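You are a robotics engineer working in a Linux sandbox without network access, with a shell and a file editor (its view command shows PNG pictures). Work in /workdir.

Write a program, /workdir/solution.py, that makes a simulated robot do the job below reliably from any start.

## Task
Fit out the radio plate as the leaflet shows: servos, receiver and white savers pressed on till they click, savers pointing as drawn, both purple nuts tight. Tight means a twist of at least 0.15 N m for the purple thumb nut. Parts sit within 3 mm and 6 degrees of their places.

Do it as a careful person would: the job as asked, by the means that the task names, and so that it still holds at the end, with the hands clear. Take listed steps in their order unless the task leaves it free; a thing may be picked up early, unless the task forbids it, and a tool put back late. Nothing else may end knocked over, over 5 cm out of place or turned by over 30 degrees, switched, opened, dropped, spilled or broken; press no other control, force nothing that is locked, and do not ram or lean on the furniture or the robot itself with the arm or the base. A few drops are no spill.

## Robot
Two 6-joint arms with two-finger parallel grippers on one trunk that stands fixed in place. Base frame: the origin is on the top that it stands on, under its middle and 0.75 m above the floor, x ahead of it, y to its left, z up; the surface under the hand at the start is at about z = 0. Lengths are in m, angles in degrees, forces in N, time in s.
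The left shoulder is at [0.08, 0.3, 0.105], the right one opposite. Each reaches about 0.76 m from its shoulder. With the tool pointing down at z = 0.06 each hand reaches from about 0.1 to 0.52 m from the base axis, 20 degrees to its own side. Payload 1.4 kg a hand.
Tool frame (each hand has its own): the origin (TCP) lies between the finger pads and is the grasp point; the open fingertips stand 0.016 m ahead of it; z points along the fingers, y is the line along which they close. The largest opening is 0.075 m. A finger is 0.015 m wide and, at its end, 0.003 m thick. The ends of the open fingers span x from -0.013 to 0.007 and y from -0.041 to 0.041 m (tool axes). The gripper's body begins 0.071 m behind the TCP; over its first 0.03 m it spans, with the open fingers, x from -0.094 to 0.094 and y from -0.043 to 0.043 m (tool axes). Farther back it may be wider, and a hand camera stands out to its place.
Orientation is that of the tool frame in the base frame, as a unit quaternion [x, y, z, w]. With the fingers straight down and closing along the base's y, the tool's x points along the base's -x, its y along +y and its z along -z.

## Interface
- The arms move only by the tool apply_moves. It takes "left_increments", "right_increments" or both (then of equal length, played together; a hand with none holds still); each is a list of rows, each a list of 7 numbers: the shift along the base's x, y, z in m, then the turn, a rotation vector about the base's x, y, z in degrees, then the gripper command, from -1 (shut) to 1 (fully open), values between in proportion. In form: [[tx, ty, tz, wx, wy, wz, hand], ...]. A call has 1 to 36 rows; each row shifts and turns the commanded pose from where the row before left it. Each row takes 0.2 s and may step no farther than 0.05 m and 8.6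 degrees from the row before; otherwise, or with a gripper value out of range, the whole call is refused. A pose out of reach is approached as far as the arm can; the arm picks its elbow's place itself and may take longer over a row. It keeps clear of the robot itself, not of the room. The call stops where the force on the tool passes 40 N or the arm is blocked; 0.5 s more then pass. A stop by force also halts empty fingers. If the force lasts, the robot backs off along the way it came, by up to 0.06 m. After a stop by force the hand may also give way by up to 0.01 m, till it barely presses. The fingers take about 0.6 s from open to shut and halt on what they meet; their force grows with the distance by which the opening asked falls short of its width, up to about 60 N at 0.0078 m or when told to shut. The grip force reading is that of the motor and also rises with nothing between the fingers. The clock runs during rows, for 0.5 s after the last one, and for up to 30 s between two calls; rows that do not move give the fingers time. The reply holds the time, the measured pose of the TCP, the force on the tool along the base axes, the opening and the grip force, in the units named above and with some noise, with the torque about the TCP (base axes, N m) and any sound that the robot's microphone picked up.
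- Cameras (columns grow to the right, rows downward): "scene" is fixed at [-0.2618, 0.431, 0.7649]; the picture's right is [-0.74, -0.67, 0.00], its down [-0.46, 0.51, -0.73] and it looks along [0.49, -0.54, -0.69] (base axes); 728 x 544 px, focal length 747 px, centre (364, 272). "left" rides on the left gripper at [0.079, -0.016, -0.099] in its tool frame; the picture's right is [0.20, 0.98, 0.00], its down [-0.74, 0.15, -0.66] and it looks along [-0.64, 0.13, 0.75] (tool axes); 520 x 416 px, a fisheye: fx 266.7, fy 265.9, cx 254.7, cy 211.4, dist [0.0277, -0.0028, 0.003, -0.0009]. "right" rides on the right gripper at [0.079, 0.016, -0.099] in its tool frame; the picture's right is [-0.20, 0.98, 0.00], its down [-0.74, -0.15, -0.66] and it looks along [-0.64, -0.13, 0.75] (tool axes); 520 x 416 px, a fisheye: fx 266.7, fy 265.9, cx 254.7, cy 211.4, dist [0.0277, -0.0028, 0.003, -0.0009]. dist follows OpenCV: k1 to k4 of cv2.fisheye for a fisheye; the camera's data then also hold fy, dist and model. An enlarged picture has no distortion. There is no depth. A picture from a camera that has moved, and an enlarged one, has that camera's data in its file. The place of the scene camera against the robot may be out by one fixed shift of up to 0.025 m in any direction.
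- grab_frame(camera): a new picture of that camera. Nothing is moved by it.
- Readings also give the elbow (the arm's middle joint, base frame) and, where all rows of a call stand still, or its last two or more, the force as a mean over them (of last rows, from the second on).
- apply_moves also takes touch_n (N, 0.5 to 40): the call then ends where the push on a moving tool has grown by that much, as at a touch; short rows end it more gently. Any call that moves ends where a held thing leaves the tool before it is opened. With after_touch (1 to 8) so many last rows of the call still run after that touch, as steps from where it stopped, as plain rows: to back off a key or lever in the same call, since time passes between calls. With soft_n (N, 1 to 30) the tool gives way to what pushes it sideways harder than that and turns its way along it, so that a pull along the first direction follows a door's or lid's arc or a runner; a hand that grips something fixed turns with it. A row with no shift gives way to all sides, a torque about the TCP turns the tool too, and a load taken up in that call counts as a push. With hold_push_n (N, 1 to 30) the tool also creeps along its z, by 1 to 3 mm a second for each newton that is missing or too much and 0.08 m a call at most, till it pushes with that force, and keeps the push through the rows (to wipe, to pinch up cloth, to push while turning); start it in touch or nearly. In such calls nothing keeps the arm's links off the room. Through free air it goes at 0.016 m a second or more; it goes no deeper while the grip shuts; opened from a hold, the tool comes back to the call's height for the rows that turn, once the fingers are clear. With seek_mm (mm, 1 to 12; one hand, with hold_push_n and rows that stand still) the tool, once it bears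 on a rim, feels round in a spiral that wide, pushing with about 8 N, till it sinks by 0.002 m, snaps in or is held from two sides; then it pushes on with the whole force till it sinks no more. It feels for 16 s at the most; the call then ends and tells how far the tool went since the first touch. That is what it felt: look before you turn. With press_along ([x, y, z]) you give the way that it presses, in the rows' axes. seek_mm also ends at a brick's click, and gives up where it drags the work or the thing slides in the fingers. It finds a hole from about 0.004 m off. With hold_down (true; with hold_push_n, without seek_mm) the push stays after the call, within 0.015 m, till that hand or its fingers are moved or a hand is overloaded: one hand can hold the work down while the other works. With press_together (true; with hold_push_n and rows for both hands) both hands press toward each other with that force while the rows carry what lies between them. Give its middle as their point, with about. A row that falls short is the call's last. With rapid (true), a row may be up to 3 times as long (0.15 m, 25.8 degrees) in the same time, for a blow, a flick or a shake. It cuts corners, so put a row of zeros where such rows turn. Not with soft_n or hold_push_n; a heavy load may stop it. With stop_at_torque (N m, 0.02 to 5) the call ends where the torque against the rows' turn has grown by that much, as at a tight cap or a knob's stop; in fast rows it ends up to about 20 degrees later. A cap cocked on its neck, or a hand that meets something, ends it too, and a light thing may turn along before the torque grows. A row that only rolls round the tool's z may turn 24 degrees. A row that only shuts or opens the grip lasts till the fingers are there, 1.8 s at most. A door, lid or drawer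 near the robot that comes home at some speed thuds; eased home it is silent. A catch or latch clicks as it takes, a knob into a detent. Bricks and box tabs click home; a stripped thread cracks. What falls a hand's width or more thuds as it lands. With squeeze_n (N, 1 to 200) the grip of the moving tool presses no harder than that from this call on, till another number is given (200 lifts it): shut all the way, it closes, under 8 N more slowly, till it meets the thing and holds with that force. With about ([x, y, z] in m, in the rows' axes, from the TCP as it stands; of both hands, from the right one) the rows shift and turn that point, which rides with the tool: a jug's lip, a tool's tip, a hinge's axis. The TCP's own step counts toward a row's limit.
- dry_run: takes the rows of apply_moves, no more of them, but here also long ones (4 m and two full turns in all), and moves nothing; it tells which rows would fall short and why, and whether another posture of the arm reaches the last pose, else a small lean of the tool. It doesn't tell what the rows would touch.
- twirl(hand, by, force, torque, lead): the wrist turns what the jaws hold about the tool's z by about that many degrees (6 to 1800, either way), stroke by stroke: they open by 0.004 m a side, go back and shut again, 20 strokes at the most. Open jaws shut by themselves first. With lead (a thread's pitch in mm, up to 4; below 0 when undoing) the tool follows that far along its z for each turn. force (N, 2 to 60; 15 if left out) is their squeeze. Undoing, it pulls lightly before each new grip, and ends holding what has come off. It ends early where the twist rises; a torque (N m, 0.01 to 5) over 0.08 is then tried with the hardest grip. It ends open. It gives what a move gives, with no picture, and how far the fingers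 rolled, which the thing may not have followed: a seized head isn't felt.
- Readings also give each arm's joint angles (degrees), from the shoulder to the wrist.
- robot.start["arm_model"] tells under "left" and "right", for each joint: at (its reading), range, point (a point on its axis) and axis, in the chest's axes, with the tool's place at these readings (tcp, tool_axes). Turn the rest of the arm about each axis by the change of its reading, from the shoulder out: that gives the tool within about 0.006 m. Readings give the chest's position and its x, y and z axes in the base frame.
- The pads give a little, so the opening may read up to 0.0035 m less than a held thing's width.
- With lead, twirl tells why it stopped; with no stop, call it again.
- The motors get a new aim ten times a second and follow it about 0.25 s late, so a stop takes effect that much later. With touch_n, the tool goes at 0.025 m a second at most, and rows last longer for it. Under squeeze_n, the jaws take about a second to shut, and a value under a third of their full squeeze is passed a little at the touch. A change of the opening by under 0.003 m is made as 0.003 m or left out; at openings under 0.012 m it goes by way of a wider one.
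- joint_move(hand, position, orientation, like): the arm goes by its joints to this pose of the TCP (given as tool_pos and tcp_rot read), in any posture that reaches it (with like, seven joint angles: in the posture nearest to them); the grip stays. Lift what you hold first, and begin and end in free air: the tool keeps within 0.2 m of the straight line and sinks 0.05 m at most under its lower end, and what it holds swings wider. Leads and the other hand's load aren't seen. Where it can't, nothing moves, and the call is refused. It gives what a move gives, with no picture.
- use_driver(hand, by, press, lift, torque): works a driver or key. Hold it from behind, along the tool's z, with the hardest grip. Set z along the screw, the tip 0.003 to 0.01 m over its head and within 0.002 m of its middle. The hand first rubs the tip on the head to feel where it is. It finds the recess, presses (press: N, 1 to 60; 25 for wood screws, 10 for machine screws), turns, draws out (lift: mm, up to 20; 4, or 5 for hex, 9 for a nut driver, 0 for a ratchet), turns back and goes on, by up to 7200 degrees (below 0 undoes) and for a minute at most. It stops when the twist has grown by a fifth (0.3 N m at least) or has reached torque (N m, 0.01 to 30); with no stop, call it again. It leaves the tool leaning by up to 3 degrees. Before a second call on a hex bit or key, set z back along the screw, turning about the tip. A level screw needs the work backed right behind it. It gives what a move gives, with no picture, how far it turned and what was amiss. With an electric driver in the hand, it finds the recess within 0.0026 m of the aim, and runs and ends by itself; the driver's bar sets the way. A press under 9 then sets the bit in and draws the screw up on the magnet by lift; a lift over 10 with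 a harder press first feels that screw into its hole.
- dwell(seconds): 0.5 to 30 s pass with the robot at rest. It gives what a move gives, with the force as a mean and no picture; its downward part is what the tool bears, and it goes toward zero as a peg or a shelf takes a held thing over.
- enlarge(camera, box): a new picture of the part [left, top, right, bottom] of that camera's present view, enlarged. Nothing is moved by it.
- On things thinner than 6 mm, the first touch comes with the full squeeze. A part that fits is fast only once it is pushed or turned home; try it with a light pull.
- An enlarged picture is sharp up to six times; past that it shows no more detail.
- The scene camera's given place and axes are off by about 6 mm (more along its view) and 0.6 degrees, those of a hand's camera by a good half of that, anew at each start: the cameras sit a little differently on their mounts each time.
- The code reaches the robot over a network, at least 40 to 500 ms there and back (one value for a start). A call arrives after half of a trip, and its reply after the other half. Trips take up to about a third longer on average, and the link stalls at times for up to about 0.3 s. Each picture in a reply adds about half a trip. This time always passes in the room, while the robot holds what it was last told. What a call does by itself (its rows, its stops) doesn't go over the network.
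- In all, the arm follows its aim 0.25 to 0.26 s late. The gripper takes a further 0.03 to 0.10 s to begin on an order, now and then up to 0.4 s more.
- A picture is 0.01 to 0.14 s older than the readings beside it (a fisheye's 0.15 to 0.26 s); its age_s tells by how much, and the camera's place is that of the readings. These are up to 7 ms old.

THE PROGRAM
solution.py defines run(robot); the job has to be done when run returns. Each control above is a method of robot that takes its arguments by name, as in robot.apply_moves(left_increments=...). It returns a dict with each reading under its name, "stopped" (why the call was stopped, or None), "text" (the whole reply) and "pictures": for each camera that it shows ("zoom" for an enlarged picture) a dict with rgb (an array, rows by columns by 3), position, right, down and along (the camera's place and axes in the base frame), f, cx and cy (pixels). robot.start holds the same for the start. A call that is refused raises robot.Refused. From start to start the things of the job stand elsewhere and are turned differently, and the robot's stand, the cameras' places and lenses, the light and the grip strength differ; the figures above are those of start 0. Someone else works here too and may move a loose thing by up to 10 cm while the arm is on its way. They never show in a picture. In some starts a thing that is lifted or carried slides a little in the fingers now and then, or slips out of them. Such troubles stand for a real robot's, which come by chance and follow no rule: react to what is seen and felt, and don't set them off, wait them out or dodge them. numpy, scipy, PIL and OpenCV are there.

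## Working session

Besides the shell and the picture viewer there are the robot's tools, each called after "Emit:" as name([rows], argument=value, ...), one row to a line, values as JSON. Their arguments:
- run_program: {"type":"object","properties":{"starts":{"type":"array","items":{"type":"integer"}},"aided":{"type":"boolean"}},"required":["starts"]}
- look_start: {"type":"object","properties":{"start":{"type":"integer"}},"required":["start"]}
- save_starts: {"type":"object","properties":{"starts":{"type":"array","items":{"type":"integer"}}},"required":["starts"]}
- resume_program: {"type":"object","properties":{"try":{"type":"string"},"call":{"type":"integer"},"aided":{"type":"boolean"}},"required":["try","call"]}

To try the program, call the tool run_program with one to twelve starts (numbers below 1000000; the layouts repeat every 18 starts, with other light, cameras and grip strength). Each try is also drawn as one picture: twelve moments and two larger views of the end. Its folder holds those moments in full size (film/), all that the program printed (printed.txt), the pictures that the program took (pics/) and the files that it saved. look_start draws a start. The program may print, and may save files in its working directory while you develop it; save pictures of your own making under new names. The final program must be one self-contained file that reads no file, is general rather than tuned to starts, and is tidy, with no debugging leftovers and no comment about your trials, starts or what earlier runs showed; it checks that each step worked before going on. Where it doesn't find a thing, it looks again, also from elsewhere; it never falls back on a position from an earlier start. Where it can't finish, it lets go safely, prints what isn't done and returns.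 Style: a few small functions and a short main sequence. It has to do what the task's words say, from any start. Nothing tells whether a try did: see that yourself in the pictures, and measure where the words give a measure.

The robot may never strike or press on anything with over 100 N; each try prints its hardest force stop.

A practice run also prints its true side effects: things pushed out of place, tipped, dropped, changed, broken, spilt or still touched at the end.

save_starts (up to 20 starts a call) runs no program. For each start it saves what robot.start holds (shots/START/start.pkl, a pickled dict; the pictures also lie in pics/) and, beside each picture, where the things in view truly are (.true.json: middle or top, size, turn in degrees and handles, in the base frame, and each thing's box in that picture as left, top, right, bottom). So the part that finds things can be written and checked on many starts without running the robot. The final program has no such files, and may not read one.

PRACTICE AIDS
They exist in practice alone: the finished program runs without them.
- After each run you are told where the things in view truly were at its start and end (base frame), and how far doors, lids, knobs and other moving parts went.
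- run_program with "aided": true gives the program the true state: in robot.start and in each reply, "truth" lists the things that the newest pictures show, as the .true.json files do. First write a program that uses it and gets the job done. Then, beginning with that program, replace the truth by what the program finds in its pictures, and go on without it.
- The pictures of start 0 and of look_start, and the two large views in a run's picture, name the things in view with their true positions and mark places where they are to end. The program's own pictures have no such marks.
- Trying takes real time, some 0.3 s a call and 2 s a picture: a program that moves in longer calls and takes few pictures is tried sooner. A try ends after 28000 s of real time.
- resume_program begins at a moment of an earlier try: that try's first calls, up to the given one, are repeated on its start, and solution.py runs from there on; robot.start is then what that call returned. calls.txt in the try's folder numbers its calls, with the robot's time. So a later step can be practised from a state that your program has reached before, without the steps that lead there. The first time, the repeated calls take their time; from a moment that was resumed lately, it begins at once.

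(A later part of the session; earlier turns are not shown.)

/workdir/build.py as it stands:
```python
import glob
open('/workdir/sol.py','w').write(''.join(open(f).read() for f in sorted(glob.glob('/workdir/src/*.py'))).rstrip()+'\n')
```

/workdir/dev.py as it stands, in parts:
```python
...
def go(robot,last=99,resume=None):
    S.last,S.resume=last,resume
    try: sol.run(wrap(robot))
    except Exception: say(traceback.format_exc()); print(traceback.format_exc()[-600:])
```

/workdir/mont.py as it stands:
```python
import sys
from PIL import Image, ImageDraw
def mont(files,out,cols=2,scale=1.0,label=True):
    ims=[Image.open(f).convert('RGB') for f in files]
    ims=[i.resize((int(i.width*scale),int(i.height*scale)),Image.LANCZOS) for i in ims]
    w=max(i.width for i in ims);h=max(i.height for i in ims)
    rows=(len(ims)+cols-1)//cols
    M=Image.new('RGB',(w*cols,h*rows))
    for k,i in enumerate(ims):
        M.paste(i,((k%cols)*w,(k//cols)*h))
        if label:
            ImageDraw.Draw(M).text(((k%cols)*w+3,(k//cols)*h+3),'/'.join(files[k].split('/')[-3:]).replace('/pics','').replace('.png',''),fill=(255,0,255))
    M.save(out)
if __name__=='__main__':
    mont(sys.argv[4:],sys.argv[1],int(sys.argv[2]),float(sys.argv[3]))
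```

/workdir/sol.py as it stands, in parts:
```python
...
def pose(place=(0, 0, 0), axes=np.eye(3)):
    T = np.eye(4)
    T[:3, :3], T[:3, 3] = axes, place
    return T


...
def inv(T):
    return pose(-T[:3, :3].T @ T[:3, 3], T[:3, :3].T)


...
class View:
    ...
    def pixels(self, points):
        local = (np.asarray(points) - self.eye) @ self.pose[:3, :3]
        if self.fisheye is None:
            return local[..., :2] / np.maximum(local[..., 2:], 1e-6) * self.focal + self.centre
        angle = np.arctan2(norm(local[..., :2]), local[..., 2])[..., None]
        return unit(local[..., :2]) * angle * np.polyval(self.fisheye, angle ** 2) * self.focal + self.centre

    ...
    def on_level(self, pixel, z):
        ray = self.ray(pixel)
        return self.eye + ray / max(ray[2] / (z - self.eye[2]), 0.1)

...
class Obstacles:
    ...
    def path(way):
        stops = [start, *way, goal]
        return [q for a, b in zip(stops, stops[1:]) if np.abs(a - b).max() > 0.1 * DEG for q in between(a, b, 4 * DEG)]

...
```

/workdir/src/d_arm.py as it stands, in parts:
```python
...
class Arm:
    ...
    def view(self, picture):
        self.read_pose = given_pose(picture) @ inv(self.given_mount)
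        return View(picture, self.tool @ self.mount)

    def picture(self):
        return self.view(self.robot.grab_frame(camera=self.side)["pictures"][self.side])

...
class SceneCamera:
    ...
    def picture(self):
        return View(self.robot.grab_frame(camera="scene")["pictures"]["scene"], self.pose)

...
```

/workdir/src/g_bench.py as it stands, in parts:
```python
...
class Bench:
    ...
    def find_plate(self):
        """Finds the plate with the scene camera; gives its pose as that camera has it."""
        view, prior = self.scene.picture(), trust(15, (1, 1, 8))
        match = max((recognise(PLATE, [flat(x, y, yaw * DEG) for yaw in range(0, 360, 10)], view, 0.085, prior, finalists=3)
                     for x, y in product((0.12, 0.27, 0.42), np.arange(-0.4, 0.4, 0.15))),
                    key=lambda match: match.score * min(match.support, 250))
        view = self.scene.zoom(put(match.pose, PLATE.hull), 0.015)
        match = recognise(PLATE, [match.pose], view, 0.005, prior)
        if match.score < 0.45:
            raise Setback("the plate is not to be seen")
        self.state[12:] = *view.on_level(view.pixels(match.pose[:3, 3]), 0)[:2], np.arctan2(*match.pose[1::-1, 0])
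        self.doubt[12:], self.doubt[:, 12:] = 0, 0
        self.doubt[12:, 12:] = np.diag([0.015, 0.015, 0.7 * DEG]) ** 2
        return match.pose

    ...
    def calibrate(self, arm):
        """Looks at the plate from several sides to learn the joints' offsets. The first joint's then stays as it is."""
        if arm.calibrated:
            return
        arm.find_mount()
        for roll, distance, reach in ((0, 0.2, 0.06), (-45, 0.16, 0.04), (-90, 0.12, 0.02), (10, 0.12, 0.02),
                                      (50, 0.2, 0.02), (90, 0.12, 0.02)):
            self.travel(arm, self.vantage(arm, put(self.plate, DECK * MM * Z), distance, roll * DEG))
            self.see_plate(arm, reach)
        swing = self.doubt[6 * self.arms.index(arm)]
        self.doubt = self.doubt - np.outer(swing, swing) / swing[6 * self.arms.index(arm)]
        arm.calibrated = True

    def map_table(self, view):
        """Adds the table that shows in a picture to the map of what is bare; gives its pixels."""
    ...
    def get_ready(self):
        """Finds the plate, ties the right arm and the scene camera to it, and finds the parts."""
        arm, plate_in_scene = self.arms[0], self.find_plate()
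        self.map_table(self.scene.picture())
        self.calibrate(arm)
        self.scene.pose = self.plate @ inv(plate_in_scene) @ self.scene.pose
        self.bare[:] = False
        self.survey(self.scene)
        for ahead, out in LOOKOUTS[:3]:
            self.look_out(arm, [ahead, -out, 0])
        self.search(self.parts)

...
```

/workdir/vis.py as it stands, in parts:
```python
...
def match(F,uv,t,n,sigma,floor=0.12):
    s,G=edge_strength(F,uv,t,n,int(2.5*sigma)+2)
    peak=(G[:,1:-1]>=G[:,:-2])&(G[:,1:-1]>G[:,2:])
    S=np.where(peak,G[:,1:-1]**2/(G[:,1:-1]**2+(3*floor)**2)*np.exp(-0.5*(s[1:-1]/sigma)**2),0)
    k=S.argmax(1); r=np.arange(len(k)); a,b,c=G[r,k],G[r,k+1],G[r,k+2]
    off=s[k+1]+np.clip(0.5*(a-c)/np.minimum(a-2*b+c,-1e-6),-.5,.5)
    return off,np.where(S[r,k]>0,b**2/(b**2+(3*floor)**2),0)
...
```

```bash
cd /workdir; for s in 9 11; do cut -c1-150 runs/030_start$s/log.txt | grep -v "identify score"; done; python3 mont.py tmp/m.png 2 1 runs/030_start{9,11}/map.png
```

```text
[0] STEP 1 t 0.0
[2] find_plate score 0.67/493 [ 298.2 -206.3  177.2] 7.4s
[9] find_mount score 0.72/777 [-2.4 -1.5 -1.8 -0.3 -0.3  0.3] 6.6s
[11] see_plate score 0.43/541 FAILED 1.3s
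[11] SETBACK the plate is not where it was
[15] find_plate score 0.67/493 [ 298.2 -206.3  177.2] 7.3s
[17] find_plate score 0.67/493 [ 298.2 -206.3  177.2] 7.5s
[24] find_mount score 0.74/763 [-2.8 -1.5 -1.3 -0.4 -0.3  0.3] 7.3s
[26] see_plate score 0.24/508 FAILED 2.6s
[26] SETBACK the plate is not where it was
[30] find_plate score 0.66/493 [ 298.2 -206.3  177.2] 9.1s
[32] find_plate score 0.67/493 [ 298.2 -206.3  177.2] 9.4s
[39] find_mount score 0.71/767 [-2.3 -1.6 -1.4 -0.4 -0.5  0.3] 10.1s
[41] see_plate score 0.78/557 (array([-0. ,  0.1, -0. ,  0.1,  0. ,  0. ]), array([ 317.4, -239.3,  177.3]), array([ 3.7, -0.7,  0.1,  0.1,  2.7, -0.2
[43] see_plate score 0.78/496 (array([-0.3,  0.1, -0.3,  0. ,  0. ,  0.2]), array([ 321.1, -247.4,  177.6]), array([ 1.6, -0.5, -0.2,  0.3,  2.2, -2.3
[45] see_plate score 0.77/478 (array([-1. ,  0.8,  0.2,  0.1,  0.2, -0.1]), array([ 321.8, -246.2,  177.6]), array([ 1.7, -0.3, -0.2,  0. ,  2.3, -2.4
[47] see_plate score 0.82/501 (array([ 1.6, -2.4,  0. , -0.3, -0.3, -0.3]), array([ 320.9, -246.5,  177.6]), array([ 1.8, -0.4, -0.2,  0.2,  2.2, -2.3
[49] see_plate score 0.73/488 (array([ 0.5, -3.7, -1. , -0.4,  0.1, -0.3]), array([ 320.9, -247.2,  177.6]), array([ 1.7, -0.4, -0.2,  0.3,  2. , -2.4
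[51] see_plate score 0.83/476 (array([-2.3, -1.4, -0.1, -0.3,  0.2, -0.2]), array([ 320.5, -246.6,  177.6]), array([ 1.8, -0.4, -0.2,  0.3,  2. , -2.3
[53] identify blue servo [ 92.7 -92.   10. ] 0.74/316
[54] identify green receiver [ 424.4 -125.9   10. ] 0.86/250
[55] identify orange battery [ 476.3 -403.9   10. ] 0.75/183
[56] identify yellow bar [ 363.1 -355.4   10. ] 0.34/268
[57] identify purple nut [ 506.  -272.4   10. ] 0.79/186
[58] identify purple nut [ 404.4 -474.6   10. ] 0.61/190
[59] identify white saver [407.5 -38.2  10. ] 0.73/228
[60] identify white saver [340.1  78.5  10. ] 0.14/230
[61] identify white saver [ 558.6 -402.4   10. ] 0.26/230
[62] identify white saver [ 501.  -149.9   10. ] 0.70/230
[65] identify red servo [503.4  74.5  10. ] 0.79/382
[66] identify yellow bar [ 353.9 -348.1   10. ] 0.70/140
[71] identify white saver [456.  363.4  10. ] 0.43/208
[72] identify white saver [ -48.8 -192.1   10. ] 0.13/227
[74] identify white saver [340.6  78.9  10. ] 0.15/229
[75] identify white saver [ 500.8 -149.9   10. ] 0.69/230
[75] CHECKPOINT 1
[75] FOUND blue servo [-2.2 -0.5  1.3] yaw 69
[75] FOUND red servo [-3.2  3.6  1.3] yaw 70
[75] FOUND green receiver [-1.4  2.3 -0.9] yaw 1
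[75] FOUND orange battery [ 5.6 -1.6 -4.1] yaw 1
[75] FOUND yellow bar [ 4.3 -4.4 -2. ] yaw -179
[75] FOUND purple nut [0.5 4.2 0. ] yaw 168
[75] FOUND purple nut [ 3.   1.7 -0.2] yaw -144
[75] FOUND white saver [-3.2  2.4  0.3] yaw 0
[75] FOUND white saver [-1.1  3.6  0.1] yaw 0
[0] STEP 1 t 0.0
[2] find_plate score 0.72/498 [255.  -77.6 -94.4] 9.3s
[9] find_mount score 0.65/206 [-1.7 -0.1  4.6  0.2  0.  -0. ] 6.4s
[11] see_plate score 0.72/495 (array([-0.,  0.,  0.,  0.,  0.,  0.]), array([258. , -74.1, -94.3]), array([-0.2, -0.8,  0.1, -0.6,  0.9, -0.7])) 1.5s
[13] see_plate score 0.79/507 (array([ 0.1,  0.2,  0.2,  0. , -0. ,  0.1]), array([260.9, -72.2, -94.4]), array([ 0.1, -0.1, -0.2, -1.1,  1. , -0.3]))
[15] see_plate score 0.84/522 (array([ 0.7,  0.5,  0.1,  0.1, -0.1,  0.1]), array([262.8, -72.3, -94.3]), array([-0.2,  0.3, -0.4, -1.1,  0.8, -0.6]))
[17] see_plate score 0.75/517 (array([-0.1, -0.7, -1.1,  0.1,  0.1, -0.4]), array([261.3, -72.2, -94.3]), array([ 0.1,  0.1, -0.3, -1. ,  0.9, -0.4]))
[19] see_plate score 0.80/519 (array([ 1.3, -0. ,  0.5,  0.2, -0.3, -0. ]), array([262.3, -72.5, -94.3]), array([-0.1,  0.3, -0.5, -0.9,  0.8, -0.6]))
[21] see_plate score 0.86/557 (array([-0.3, -0.4, -0.7,  0. ,  0.2, -0.2]), array([261.9, -72.7, -94.3]), array([ 0. ,  0.2, -0.5, -0.9,  0.8, -0.7]))
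[23] identify blue servo [234.2 176.4  10. ] 0.83/305
[24] identify red servo [386.3 -13.4  10. ] 0.65/291
[25] identify green receiver [468.7 215.5  10. ] 0.84/250
[26] identify orange battery [370.2 387.8  10. ] 0.17/183
[27] identify orange battery [374.7 335.9  10. ] 0.23/183
[28] identify orange battery [370.8 282.6  10. ] 0.26/180
[29] identify orange battery [374.5 229.8  10. ] 0.21/183
[30] identify yellow bar [429.2 298.   10. ] 0.16/268
[31] identify yellow bar [429.2 363.2  10. ] 0.18/268
[32] identify purple nut [ 303.  -219.7   10. ] 0.18/177
[33] identify purple nut [ 303.  -219.7   10. ] 0.18/177
[34] identify white saver [405.4  45.4  10. ] 0.79/232
[35] identify white saver [167.8 -24.8  10. ] 0.81/226
[38] identify orange battery [ 361.8 -280.3   10. ] 0.72/183
[39] identify yellow bar [ 192.6 -221.3   10. ] 0.80/267
[40] identify purple nut [414.2 -89.3  10. ] 0.77/176
[43] identify purple nut [ 293.2 -228.7   10. ] 0.77/138
[46] CHECKPOINT 1
[46] FOUND blue servo [ 9.5  2.7 -3.4] yaw 68
[46] FOUND red servo [10.1  1.3 -3.1] yaw -110
[46] FOUND green receiver [ 9.8  2.4 -2.9] yaw 0
[46] FOUND orange battery [ 8.9 -2.4 -2.3] yaw 0
[46] FOUND yellow bar [ 8.8 -1.   1.3] yaw 179
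[46] FOUND purple nut [ 8.7 -1.3  0.1] yaw -26
[46] FOUND purple nut [ 8.1 -4.3 -0.5] yaw -130
[46] FOUND white saver [7.7 0.8 0.2] yaw 0
[46] FOUND white saver [ 8.   0.3 -0.5] yaw 0
```

View /workdir/tmp/m.png

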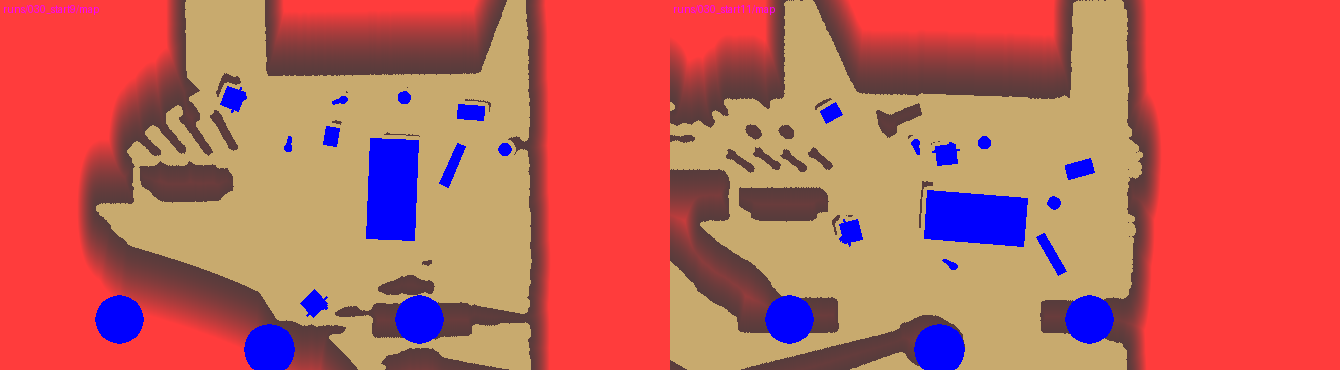

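```bash
cd /workdir && python3 - <<'E'
s=open('src/g_bench.py').read()
s=s.replace("self.state[12:] = *view.on_level(view.pixels(match.pose[:3, 3]), 0)[:2], np.arctan2(*match.pose[1::-1, 0])","self.state[12:] = *match.pose[:2, 3], np.arctan2(*match.pose[1::-1, 0])")
s=s.replace("((0, 0.2, 0.06), (-45, 0.16, 0.04)","((0, 0.2, 0.08), (-45, 0.16, 0.04)")
s=s.replace('''        arm, plate_in_scene = self.arms[0], self.find_plate()
        self.map_table(self.scene.picture())
        self.calibrate(arm)
        self.scene.pose = self.plate @ inv(plate_in_scene) @ self.scene.pose
''','''        arm, scene_on_plate = self.arms[0], inv(self.find_plate()) @ self.scene.pose
        self.scene.pose = self.plate @ scene_on_plate
        self.map_table(self.scene.picture())
        self.calibrate(arm)
        self.scene.pose = self.plate @ scene_on_plate
''')
open('src/g_bench.py','w').write(s)
E
python3 build.py; cat > solution.py <<'E'
import sys; sys.path.insert(0,'/workdir')
import dev
def run(robot): dev.go(robot)
E
cat > tmp/sum.sh <<'E'
# short digest of runs: tmp/sum.sh 031
for d in /workdir/runs/$1_start*; do echo "== $(basename $d): $(grep -c . $d/log.txt) lines, last step $(grep STEP $d/log.txt | tail -1)"; grep -E "SETBACK|Traceback|Error|>>" $d/log.txt | grep -v -E "heard: snap$|torque grew" | sed 's/; the commanded pose.*//; s/apply_moves//' | cut -c1-${2:-170} | head -${3:-12}; done
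E
chmod +x tmp/sum.sh
```

```text
(no output)
```

Emit:
run_program(starts=[18,20,21,23], aided=true)

```text
start 18: the program ran to its end; ended at 1432 s after 697 calls; force stops 1, the hardest at 40 N; side effects: none; picture: runs/031_start18/film.png
truly, at the start (base frame, m): radio plate middle [0.155, -0.12, 0.045], turned -65.0 degrees; orange battery pack middle [0.278, -0.219, 0.015], turned -4.0 degrees; yellow battery bar middle [0.352, -0.147, 0.004], turned -64.0 degrees; blue servo middle [0.379, 0.07, 0.01], turned -31.0 degrees; white servo saver middle [0.065, 0.061, 0.006], turned -52.0 degrees; red servo middle [0.166, 0.069, 0.01], turned 44.0 degrees; white servo saver middle [0.328, -0.083, 0.006], turned 131.0 degrees; green receiver middle [0.277, -0.029, 0.009], turned -9.0 degrees; purple thumb nut middle [0.332, -0.217, 0.008], turned -94.0 degrees; purple thumb nut middle [0.368, -0.332, 0.008], turned 101.0 degrees; intake trumpet middle [0.355, 0.271, 0.021], turned -90.0 degrees; intake trumpet middle [0.359, 0.323, 0.021], turned -90.0 degrees; brass thumb nut middle [0.42, 0.295, 0.008], turned -90.0 degrees; intake trumpet middle [0.359, 0.219, 0.021], turned -90.0 degrees; brass thumb nut middle [0.42, 0.36, 0.008], turned -90.0 degrees; intake trumpet middle [0.355, 0.375, 0.021], turned -90.0 degrees
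truly, at the end (base frame, m): radio plate middle [0.155, -0.118, 0.045], turned -64.0 degrees; orange battery pack middle [0.184, -0.177, 0.057], turned -64.0 degrees; yellow battery bar middle [0.183, -0.177, 0.076], turned -64.0 degrees; blue servo middle [0.123, -0.051, 0.038], turned -64.0 degrees; white servo saver middle [0.106, -0.059, 0.062], turned -65.0 degrees; red servo middle [0.142, -0.091, 0.038], turned -65.0 degrees; white servo saver middle [0.125, -0.099, 0.062], turned -64.0 degrees; green receiver middle [0.161, -0.13, 0.052], turned -65.0 degrees; purple thumb nut middle [0.215, -0.162, 0.087], turned -30.0 degrees; purple thumb nut middle [0.152, -0.193, 0.087], turned -160.0 degrees; intake trumpet middle [0.359, 0.323, 0.021], turned -90.0 degrees; intake trumpet middle [0.355, 0.271, 0.021], turned -90.0 degrees; brass thumb nut middle [0.42, 0.295, 0.008], turned -90.0 degrees; brass thumb nut middle [0.42, 0.36, 0.008], turned -90.0 degrees; intake trumpet middle [0.359, 0.219, 0.021], turned -90.0 degrees; intake trumpet middle [0.355, 0.375, 0.021], turned -90.0 degrees
The radio plate is fitted out.

start 20: the program ran to its end; ended at 29 s after 16 calls; force stops 0; side effects: none; picture: runs/031_start20/film.png
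truly, at the start (base frame, m): radio plate middle [0.182, -0.162, 0.045], turned -76.0 degrees; orange battery pack middle [0.378, -0.229, 0.015], turned -73.0 degrees; yellow battery bar middle [0.241, -0.343, 0.004], turned -85.0 degrees; blue servo middle [0.311, -0.136, 0.01], turned -110.0 degrees; white servo saver middle [0.385, -0.089, 0.006], turned -155.0 degrees; red servo middle [0.211, 0.065, 0.01], turned -171.0 degrees; white servo saver middle [0.079, 0.107, 0.006], turned -26.0 degrees; green receiver middle [0.384, -0.156, 0.009], turned 124.0 degrees; purple thumb nut middle [0.37, -0.017, 0.008], turned 63.0 degrees; purple thumb nut middle [0.358, -0.295, 0.008], turned -151.0 degrees; brass thumb nut middle [0.37, 0.31, 0.008], turned -90.0 degrees; brass thumb nut middle [0.37, 0.245, 0.008], turned -90.0 degrees; intake trumpet middle [0.309, 0.273, 0.021], turned -90.0 degrees; intake trumpet middle [0.305, 0.325, 0.021], turned -90.0 degrees; intake trumpet middle [0.305, 0.221, 0.021], turned -90.0 degrees; intake trumpet middle [0.309, 0.169, 0.021], turned -90.0 degrees
truly, at the end (base frame, m): radio plate middle [0.182, -0.162, 0.045], turned -76.0 degrees; orange battery pack middle [0.378, -0.229, 0.015], turned -73.0 degrees; yellow battery bar middle [0.241, -0.343, 0.004], turned -85.0 degrees; blue servo middle [0.311, -0.136, 0.01], turned -110.0 degrees; white servo saver middle [0.385, -0.089, 0.006], turned -155.0 degrees; red servo middle [0.211, 0.065, 0.01], turned -171.0 degrees; white servo saver middle [0.079, 0.107, 0.006], turned -26.0 degrees; green receiver middle [0.384, -0.156, 0.009], turned 124.0 degrees; purple thumb nut middle [0.37, -0.017, 0.008], turned 63.0 degrees; purple thumb nut middle [0.358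, -0.295, 0.008], turned -151.0 degrees; brass thumb nut middle [0.37, 0.31, 0.008], turned -90.0 degrees; brass thumb nut middle [0.37, 0.245, 0.008], turned -90.0 degrees; intake trumpet middle [0.309, 0.273, 0.021], turned -90.0 degrees; intake trumpet middle [0.305, 0.325, 0.021], turned -90.0 degrees; intake trumpet middle [0.305, 0.221, 0.021], turned -90.0 degrees; intake trumpet middle [0.309, 0.169, 0.021], turned -90.0 degrees
Not done (the plate is not to be seen): finding the plate and the parts, the steering servo, the speed servo, the receiver, the battery, the battery bar, the first nut, the second nut, tightening the nuts, the steering saver, the speed saver.

start 21: the program ran to its end; ended at 99 s after 65 calls; force stops 0; side effects: none; picture: runs/031_start21/film.png
truly, at the start (base frame, m): radio plate middle [0.255, -0.189, 0.045], turned -111.0 degrees; orange battery pack middle [0.307, 0.003, 0.015], turned -93.0 degrees; yellow battery bar middle [0.285, -0.35, 0.004], turned -63.0 degrees; blue servo middle [0.417, -0.019, 0.01], turned 112.0 degrees; white servo saver middle [0.408, -0.158, 0.006], turned -132.0 degrees; red servo middle [0.111, 0.03, 0.01], turned -134.0 degrees; white servo saver middle [0.428, 0.047, 0.006], turned 0.0 degrees; green receiver middle [0.482, -0.001, 0.009], turned -126.0 degrees; purple thumb nut middle [0.425, -0.296, 0.008], turned 162.0 degrees; purple thumb nut middle [0.209, -0.366, 0.008], turned 155.0 degrees; intake trumpet middle [0.409, 0.273, 0.021], turned -90.0 degrees; intake trumpet middle [0.405, 0.325, 0.021], turned -90.0 degrees; intake trumpet middle [0.405, 0.221, 0.021], turned -90.0 degrees; brass thumb nut middle [0.47, 0.31, 0.008], turned -90.0 degrees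; cylinder head middle [0.324, 0.25, 0.017], turned -90.0 degrees; brass thumb nut middle [0.47, 0.245, 0.008], turned -90.0 degrees
truly, at the end (base frame, m): radio plate middle [0.255, -0.189, 0.045], turned -111.0 degrees; orange battery pack middle [0.307, 0.003, 0.015], turned -93.0 degrees; yellow battery bar middle [0.285, -0.35, 0.004], turned -63.0 degrees; blue servo middle [0.417, -0.019, 0.01], turned 112.0 degrees; white servo saver middle [0.408, -0.158, 0.006], turned -132.0 degrees; red servo middle [0.111, 0.03, 0.01], turned -134.0 degrees; white servo saver middle [0.428, 0.047, 0.006], turned 0.0 degrees; green receiver middle [0.482, -0.001, 0.009], turned -126.0 degrees; purple thumb nut middle [0.425, -0.296, 0.008], turned 162.0 degrees; purple thumb nut middle [0.209, -0.366, 0.008], turned 155.0 degrees; intake trumpet middle [0.409, 0.273, 0.021], turned -90.0 degrees; intake trumpet middle [0.405, 0.325, 0.021], turned -90.0 degrees; intake trumpet middle [0.405, 0.221, 0.021], turned -90.0 degrees; brass thumb nut middle [0.47, 0.31, 0.008], turned -90.0 degrees; cylinder head middle [0.324, 0.25, 0.017], turned -90.0 degrees; brass thumb nut middle [0.47, 0.245, 0.008], turned -90.0 degrees
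Not done (no way to take it to its place): the steering servo, the speed servo, the receiver, the battery, the battery bar, the first nut, the second nut, tightening the nuts, the steering saver, the speed saver.

start 23: the program ran to its end; ended at 196 s after 124 calls; force stops 0; side effects: none; picture: runs/031_start23/film.png
truly, at the start (base frame, m): radio plate middle [0.36, -0.178, 0.045], turned -7.0 degrees; orange battery pack middle [0.259, 0.005, 0.015], turned 75.0 degrees; yellow battery bar middle [0.269, -0.325, 0.004], turned -80.0 degrees; blue servo middle [0.155, -0.254, 0.01], turned 55.0 degrees; white servo saver middle [0.508, 0.143, 0.006], turned -149.0 degrees; red servo middle [0.164, 0.027, 0.01], turned -117.0 degrees; white servo saver middle [0.269, 0.067, 0.006], turned -15.0 degrees; green receiver middle [0.412, 0.06, 0.009], turned 144.0 degrees; purple thumb nut middle [0.357, -0.321, 0.008], turned 139.0 degrees; purple thumb nut middle [0.381, -0.079, 0.008], turned -14.0 degrees; intake trumpet middle [0.355, 0.271, 0.021], turned -90.0 degrees; intake trumpet middle [0.359, 0.323, 0.021], turned -90.0 degrees; brass thumb nut middle [0.42, 0.295, 0.008], turned -90.0 degrees; intake trumpet middle [0.359, 0.219, 0.021], turned -90.0 degrees; brass thumb nut middle [0.42, 0.36, 0.008], turned -90.0 degrees; intake trumpet middle [0.355, 0.375, 0.021], turned -90.0 degrees
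truly, at the end (base frame, m): radio plate middle [0.36, -0.178, 0.045], turned -7.0 degrees; orange battery pack middle [0.259, 0.005, 0.015], turned 75.0 degrees; yellow battery bar middle [0.263, -0.328, 0.004], turned -80.0 degrees; blue servo middle [0.287, -0.17, 0.038], turned -7.0 degrees; white servo saver middle [0.508, 0.143, 0.006], turned -149.0 degrees; red servo middle [0.164, 0.027, 0.01], turned -117.0 degrees; white servo saver middle [0.269, 0.067, 0.006], turned -15.0 degrees; green receiver middle [0.412, 0.06, 0.009], turned 144.0 degrees; purple thumb nut middle [0.357, -0.321, 0.008], turned 139.0 degrees; purple thumb nut middle [0.381, -0.079, 0.008], turned -14.0 degrees; intake trumpet middle [0.355, 0.271, 0.021], turned -90.0 degrees; intake trumpet middle [0.359, 0.323, 0.021], turned -90.0 degrees; brass thumb nut middle [0.42, 0.295, 0.008], turned -90.0 degrees; intake trumpet middle [0.359, 0.219, 0.021], turned -90.0 degrees; brass thumb nut middle [0.42, 0.36, 0.008], turned -90.0 degrees; intake trumpet middle [0.355, 0.375, 0.021], turned -90.0 degrees
Not done (no way to take it to its place): the speed servo, the receiver, the battery, the battery bar, the first nut, the second nut, tightening the nuts, the steering saver, the speed saver.
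```

```bash
cd /workdir; tmp/sum.sh 031
```

```text
== 031_start18: 380 lines, last step [662] STEP 11 t 1371.3
[229]   >>  stopped in row 10 (right hand): the force on the tool passed its limit at 40 N (the readings are from after the stop)
== 031_start20: 6 lines, last step [0] STEP 1 t 0.0
[11] SETBACK the plate is not where it was
== 031_start21: 48 lines, last step [40] STEP 2 t 48.6
[41] SETBACK no way to take it to its place
[44] SETBACK no way to take it to its place
[47] SETBACK no way to take it to its place
[50] SETBACK no way to take it to its place
[53] SETBACK no way to take it to its place
[56] SETBACK no way to take it to its place
[59] SETBACK no way to take it to its place
[62] SETBACK no way to take it to its place
== 031_start23: 91 lines, last step [99] STEP 3 t 145.8
[56]   >>  the right forearm leant on something, up to 11 N
[58]   >>  the right forearm leant on something, up to 13 N
[59]   >>  the right forearm leant on something, up to 14 N
[60]   >>  the right forearm leant on something, up to 13 N
[61]   >>  the right forearm leant on something, up to 13 N
[100] SETBACK no way to take it to its place
[103] SETBACK no way to take it to its place
[106] SETBACK no way to take it to its place
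[109] SETBACK no way to take it to its place
[112] SETBACK no way to take it to its place
[115] SETBACK no way to take it to its place
[118] SETBACK no way to take it to its place
```

```bash
cd /workdir && cut -c1-200 runs/031_start20/log.txt; grep -E "FOUND|PLAN" runs/031_start21/log.txt | cut -c1-100; sed -n '/STEP 2/,/STEP 3/p' runs/031_start23/log.txt | cut -c1-130 | head -24; grep -B7 -A3 "passed its limit" runs/031_start18/log.txt | cut -c1-150; python3 mont.py tmp/m.png 4 0.6 runs/031_start20/ov/*.jpg;  python3 mont.py tmp/m2.png 2 1 runs/031_start2{1,3}/map.png
```

```text
[0] STEP 1 t 0.0
[2] find_plate score 0.78/465 [ 164.  -130.9  -75.3] 9.1s
[9] find_mount score 0.58/208 [-3.4 -1.2  1.8  0.1 -0.1 -0.3] 8.4s
[11] see_plate score 0.39/402 FAILED 1.7s
[11] SETBACK the plate is not where it was
[15] find_plate score 0.52/465 FAILED 7.8s
[40] FOUND blue servo [ 0.8 -2.6 -2.6] yaw 68
[40] FOUND red servo [-1.6 -2.3 -0.7] yaw 69
[40] FOUND green receiver [ 0.6 -2.  -1.9] yaw 0
[40] FOUND orange battery [-0.8 -2.7 -1.9] yaw -179
[40] FOUND yellow bar [ 0.  -2.6 -1. ] yaw 179
[40] FOUND purple nut [-0.5 -2.2 -0.7] yaw -137
[40] FOUND purple nut [-0.4 -2.4 -1. ] yaw -142
[40] FOUND white saver [-0.8 -0.5  0.6] yaw 0
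[40] FOUND white saver [-1.  -1.7  0.6] yaw 0
[54] STEP 2 t 61.0
[55] PLAN blue servo right 40 0.0 [ 160. -120.    0.]
[56]   >> apply_moves the right forearm leant on something, up to 11 N
[57] loose blue servo 0.80 0.79 [-0.  -0.   0.  -0.   0.1  0. ]
[57] see_loose score 0.80/375 [ 151.8 -254.8   10.6] 1.5s
[58]   >> apply_moves the right forearm leant on something, up to 13 N
[59]   >> apply_moves the right forearm leant on something, up to 14 N
[60]   >> apply_moves the right forearm leant on something, up to 13 N
[61]   >> apply_moves the right forearm leant on something, up to 13 N
[62] see_held score 0.82/303 [-5.  -0.5  4.   1.4  0.5 -0. ] 1.0s
[65] see_held score 0.77/303 [-0.2 -0.   0.1  0.4 -0.   0.2] 1.1s
[71] PLAN blue servo right 0 0.0 None
[73] loose blue servo 0.78 0.78 [ 0. -0. -0. -0. -0. -0.]
[73] see_loose score 0.78/386 [ 163.1 -117.6   23.6] 1.6s
[78] see_held score 0.63/269 [ 0.4  0.4 -0.3 -0.6 -0.1  0.1] 1.0s
[80] see_held score 0.70/269 [ 0.3  0.1 -0.5 -0.1 -0.2 -0.2] 1.2s
[81] see_plate score 0.66/341 (array([ 0.8, -0.1,  0.4,  0.6, -0.2, -0.1]), array([ 360.6, -178.7,   -6.7]), array([ 1.3, -0.2, -0
[81] OFF blue ser [-0.7  1.9 38.1 -0.7  0.2  0.3] F [0.0, 0.9, 1.7]
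[84] see_held score 0.70/271 [-0.1 -0.2  0.2  0.2 -0.  -0.1] 0.9s
[85] see_plate score 0.65/351 (array([-0. ,  1.7,  0.3,  0.5, -0.2,  0.1]), array([ 360. , -178.5,   -6.8]), array([ 1.3, -0.2, -0
[85] OFF blue ser [ 3.  -1.4 29.2 -0.1 -0.3 -0. ] F [0.3, -1.4, 1.8]
[87] see_held score 0.70/269 [-0.  -0.  -0.  -0.1 -0.   0. ] 1.1s
[88] see_plate score 0.65/355 (array([-0.1,  1.3,  0.6,  0.5, -0.1,  0. ]), array([ 359.8, -178.5,   -6.8]), array([ 1.3, -0.2, -0
[88] OFF blue ser [ 0.6  1.1 27.7 -0.3  0.5 -0. ] F [1.0, -0.9, 1.0]
[212] OFF orange b [-4.2 20.2 44.3  7.8  1.2  0.1] F [-1.3, -4.1, 34.4]
[219] see_held score 0.77/126 [-1.1  0.1 -0.1 -0.  -3.4  0.4] 0.8s
[220] see_plate score 0.65/255 (array([-0.8, -1.5, -4. , -0.5, -0. ,  0.1]), array([ 162.7, -113.9,  -63.8]), array([-0.7, -0. , -0.4, -1.6, -2.9,  5.
[220] OFF orange b [-5.3 17.4 43.8  8.6  1.9 -0.4] F [-2.6, -2.4, 33.7]
[227] see_held score 0.61/126 [-1.2 -0.   0.   0.5 -1.2  0.1] 0.8s
[228] see_plate score 0.64/253 (array([ 0. , -1.8, -4.1, -0.6, -0.2,  0.1]), array([ 162.6, -114.1,  -63.8]), array([-0.7, -0. , -0.5, -1.6, -2.9,  5.
[228] OFF orange b [-5.3 12.9 42.2  5.7  1.3 -0.3] F [-0.3, -1.0, 33.0]
[229]   >> apply_moves stopped in row 10 (right hand): the force on the tool passed its limit at 40 N (the readings are from after the stop); the comm
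[231] see_held score 0.59/113 [-2.1  0.  -1.3  0.7 -7.4  0.4] 1.0s
[232] see_plate score 0.59/230 (array([ 0.8,  0.5,  0.3,  0.1, -0.2, -0. ]), array([ 162.8, -114. ,  -63.7]), array([-0.7, -0. , -0.5, -1.6, -2.9,  5.
[232] OFF orange b [ 0.3 -1.4  7.3  7.7 -1.7 -0.4] F [0.4, -0.3, 2.1]
```

View /workdir/tmp/m.png

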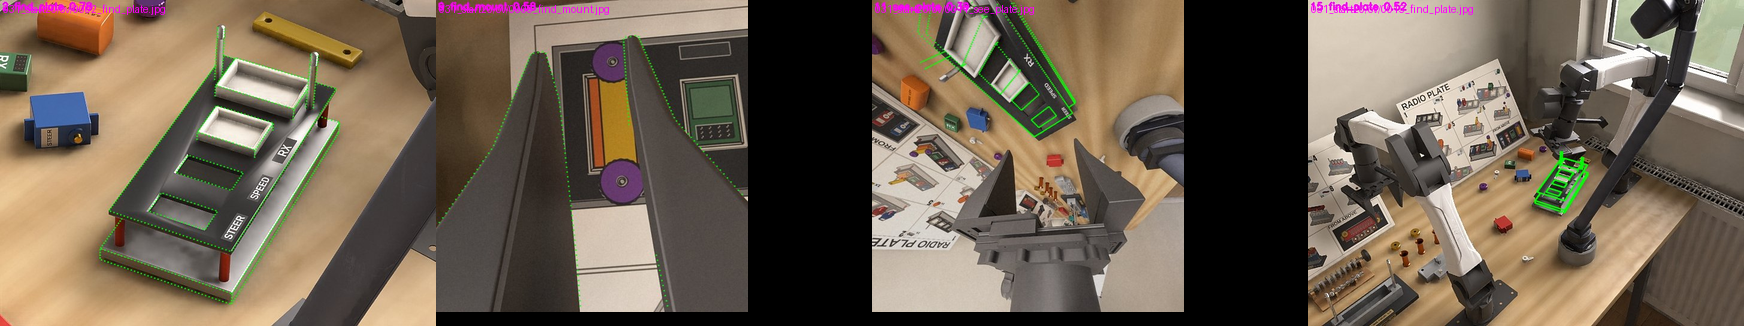

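View /workdir/tmp/m2.png

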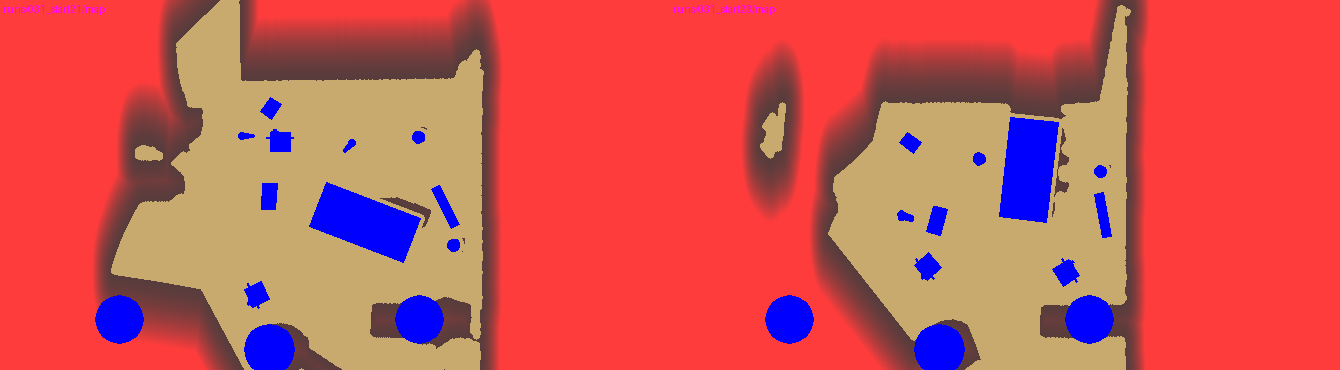

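```bash
cd /workdir && sed -n '/STEP 5/,/STEP 6/p' runs/031_start18/log.txt | grep -v see_ | cut -c1-130 | head -14; cat tmp/js.py | head -20; ./py tmp/js.py 031_start18 196 212 | cut -c1-200; ./py tmp/js.py 031_start23 55 62 | cut -c1-200; ls runs/031_start18/film runs/031_start23/film | tr '\n' ' '
```

```text
[184] STEP 5 t 327.5
[185] PLAN orange battery right 0 0.0 None
[187] loose orange battery 0.77 0.77 [ -0.   -0.    0.1  -2.4   2.1 179.9]
[196] OFF orange b [-2.  26.5 45.6  7.6  1.1 -0.4] F [2.7, -1.0, 18.9]
[204] OFF orange b [-3.3 23.1 45.1  7.1  1.5 -0.1] F [-0.5, -3.7, 35.4]
[212] OFF orange b [-4.2 20.2 44.3  7.8  1.2  0.1] F [-1.3, -4.1, 34.4]
[220] OFF orange b [-5.3 17.4 43.8  8.6  1.9 -0.4] F [-2.6, -2.4, 33.7]
[228] OFF orange b [-5.3 12.9 42.2  5.7  1.3 -0.3] F [-0.3, -1.0, 33.0]
[229]   >> apply_moves stopped in row 10 (right hand): the force on the tool passed its limit at 40 N (the readings are from after
[232] OFF orange b [ 0.3 -1.4  7.3  7.7 -1.7 -0.4] F [0.4, -0.3, 2.1]
[239] OFF orange b [0.7 3.6 8.9 3.3 0.4 0.5] F [0.1, -0.7, 1.5]
[244] OFF orange b [-0.2 -0.1 12.6  2.9  0.6 -0.2] F [1.0, -0.4, 1.0]
[247] OFF orange b [-0.3  0.6 12.4 -0.1  0.  -0.2] F [0.7, -1.2, 0.2]
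[250] OFF orange b [-0.8  0.2  2.2 -0.4 -0.6  0.7] F [0.5, -0.2, 0.8]
from sol import *; from harness import load; import sys
np.set_printoptions(precision=2,suppress=True,linewidth=200,sign=' ',floatmode='fixed')
def trace(run,side='right'):
    L=load('runs/'+run); P=lambda r:pose(r[side+'_tool_pos'],Rotation.from_quat(r[side+'_tcp_rot']).as_matrix()); aim=P(L[0][3]); out=[]
    for n,name,k,r in L[1:]:
        if name=='joint_move' and k['hand']==side: aim=pose(k['position'],Rotation.from_quat(k['orientation']).as_matrix()); out.append((n,[joints_for(side,aim)],joints_for(side,P(r)),r))
        if name=='apply_moves' and side+'_increments' in k:
            C=[]
            for row in k[side+'_increments']: aim=nudge(aim,np.r_[row[:3],np.array(row[3:6])*DEG]); C.append(joints_for(side,aim))
            out.append((n,C,joints_for(side,P(r)),r))
    return out
if __name__=='__main__':
    T=trace(sys.argv[1])
    for (n0,C0,q0,_),(n,C,q,r) in zip(T,T[1:]):
        if int(sys.argv[2])<=n<=int(sys.argv[3]): print(n,len(C),'dcmd',(C[-1]-C0[-1])/DEG,'dq',(q-q0)/DEG,'lead',(C[-1]-q)/DEG)
197 11 dcmd [ 0.46  1.96  2.53 -2.51  0.37  0.01] dq [ 0.33  0.12  0.78 -0.18  0.18 -0.01] lead [ 0.65  3.99  5.75 -1.55 -0.31  0.85]
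198 11 dcmd [ 0.05  0.36  0.36 -0.36 -0.36  0.11] dq [ 0.01  0.12 -0.07  0.16 -0.11 -0.20] lead [ 0.69  4.23  6.18 -2.07 -0.56  1.16]
199 11 dcmd [ 0.05  0.36  0.35 -0.36 -0.36  0.23] dq [-0.17  0.02  0.03  0.06 -0.30  0.21] lead [ 0.91  4.58  6.50 -2.49 -0.62  1.18]
200 11 dcmd [ 0.15  0.11 -0.00 -0.35 -0.09  0.11] dq [ 0.61 -0.10  0.08 -0.05  0.62  0.43] lead [ 0.45  4.78  6.42 -2.80 -1.32  0.85]
201 11 dcmd [-0.22 -0.00  0.00  0.00 -0.00 -0.15] dq [-0.46  0.02  0.00  0.05 -0.61 -0.40] lead [ 0.70  4.76  6.42 -2.85 -0.71  1.10]
202 11 dcmd [ 0.06  0.00 -0.00 -0.00  0.00  0.09] dq [ 0.18 -0.08  0.09  0.06  0.12  0.18] lead [ 0.58  4.84  6.33 -2.91 -0.83  1.01]
205 11 dcmd [ 0.25  0.29  0.61 -0.27  0.28  0.26] dq [ 0.07 -0.08  0.08  0.01  0.01  0.18] lead [ 0.75  5.22  6.85 -3.18 -0.57  1.08]
206 11 dcmd [ 0.09  0.00 -0.00 -0.00  0.00  0.04] dq [ 0.19  0.00  0.05  0.01  0.11  0.07] lead [ 0.65  5.21  6.80 -3.19 -0.68  1.05]
207 11 dcmd [-0.03 -0.00  0.00  0.00 -0.00 -0.01] dq [-0.08 -0.13  0.09 -0.01 -0.10  0.03] lead [ 0.71  5.34  6.71 -3.18 -0.58  1.01]
208 11 dcmd [ 0.02  0.00 -0.00 -0.00 -0.00 -0.02] dq [ 0.11  0.04 -0.01  0.14  0.06  0.00] lead [ 0.62  5.31  6.72 -3.31 -0.63  0.99]
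209 11 dcmd [-0.04 -0.00  0.00  0.00 -0.00 -0.02] dq [-0.15 -0.08  0.08 -0.01 -0.27 -0.13] lead [ 0.73  5.39  6.65 -3.31 -0.36  1.10]
210 11 dcmd [ 0.05  0.00 -0.00 -0.00  0.00  0.06] dq [ 0.11 -0.03  0.03  0.10 -0.05 -0.14] lead [ 0.67  5.42  6.61 -3.41 -0.31  1.29]
56 17 dcmd [-47.96  21.50  17.54  -9.20   2.09 -35.22] dq [-46.02  21.72  17.17  -7.84   1.24 -34.81] lead [-1.25  0.54  1.30 -0.98 -0.06 -0.65]
58 11 dcmd [ 0.54  1.67  2.07 -3.67  0.13  0.99] dq [-0.42  0.92  2.67 -3.74 -0.58 -0.42] lead [-0.28  1.29  0.70 -0.91  0.66  0.75]
59 9 dcmd [-0.84  3.01  1.35 -4.19 -0.46  0.15] dq [ 0.13  1.54  0.71 -2.67  0.04  0.18] lead [-1.25  2.76  1.35 -2.43  0.16  0.72]
60 3 dcmd [ 0.00  0.00  0.00  0.00  0.00  0.00] dq [-0.04 -0.04  0.03 -0.16 -0.80 -0.10] lead [-1.21  2.80  1.32 -2.27  0.96  0.82]
61 9 dcmd [ 0.79 -9.39 -5.59 11.44 -0.27 -0.13] dq [-0.01 -5.51 -3.42  7.55  0.26  0.15] lead [-0.41 -1.08 -0.86  1.62  0.43  0.54]
runs/031_start18/film: 00_0s.png 01_44s.png 02_92s.png 03_165s.png 04_239s.png 05_345s.png 06_507s.png 07_597s.png 08_737s.png 09_918s.png 10_1199s.png 11_1432s.png  runs/031_start23/film: 00_0s.png 01_11s.png 02_33s.png 03_48s.png 04_62s.png 05_74s.png 06_98s.png 07_121s.png 08_146s.png 09_158s.png 10_180s.png 11_196s.png 
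```

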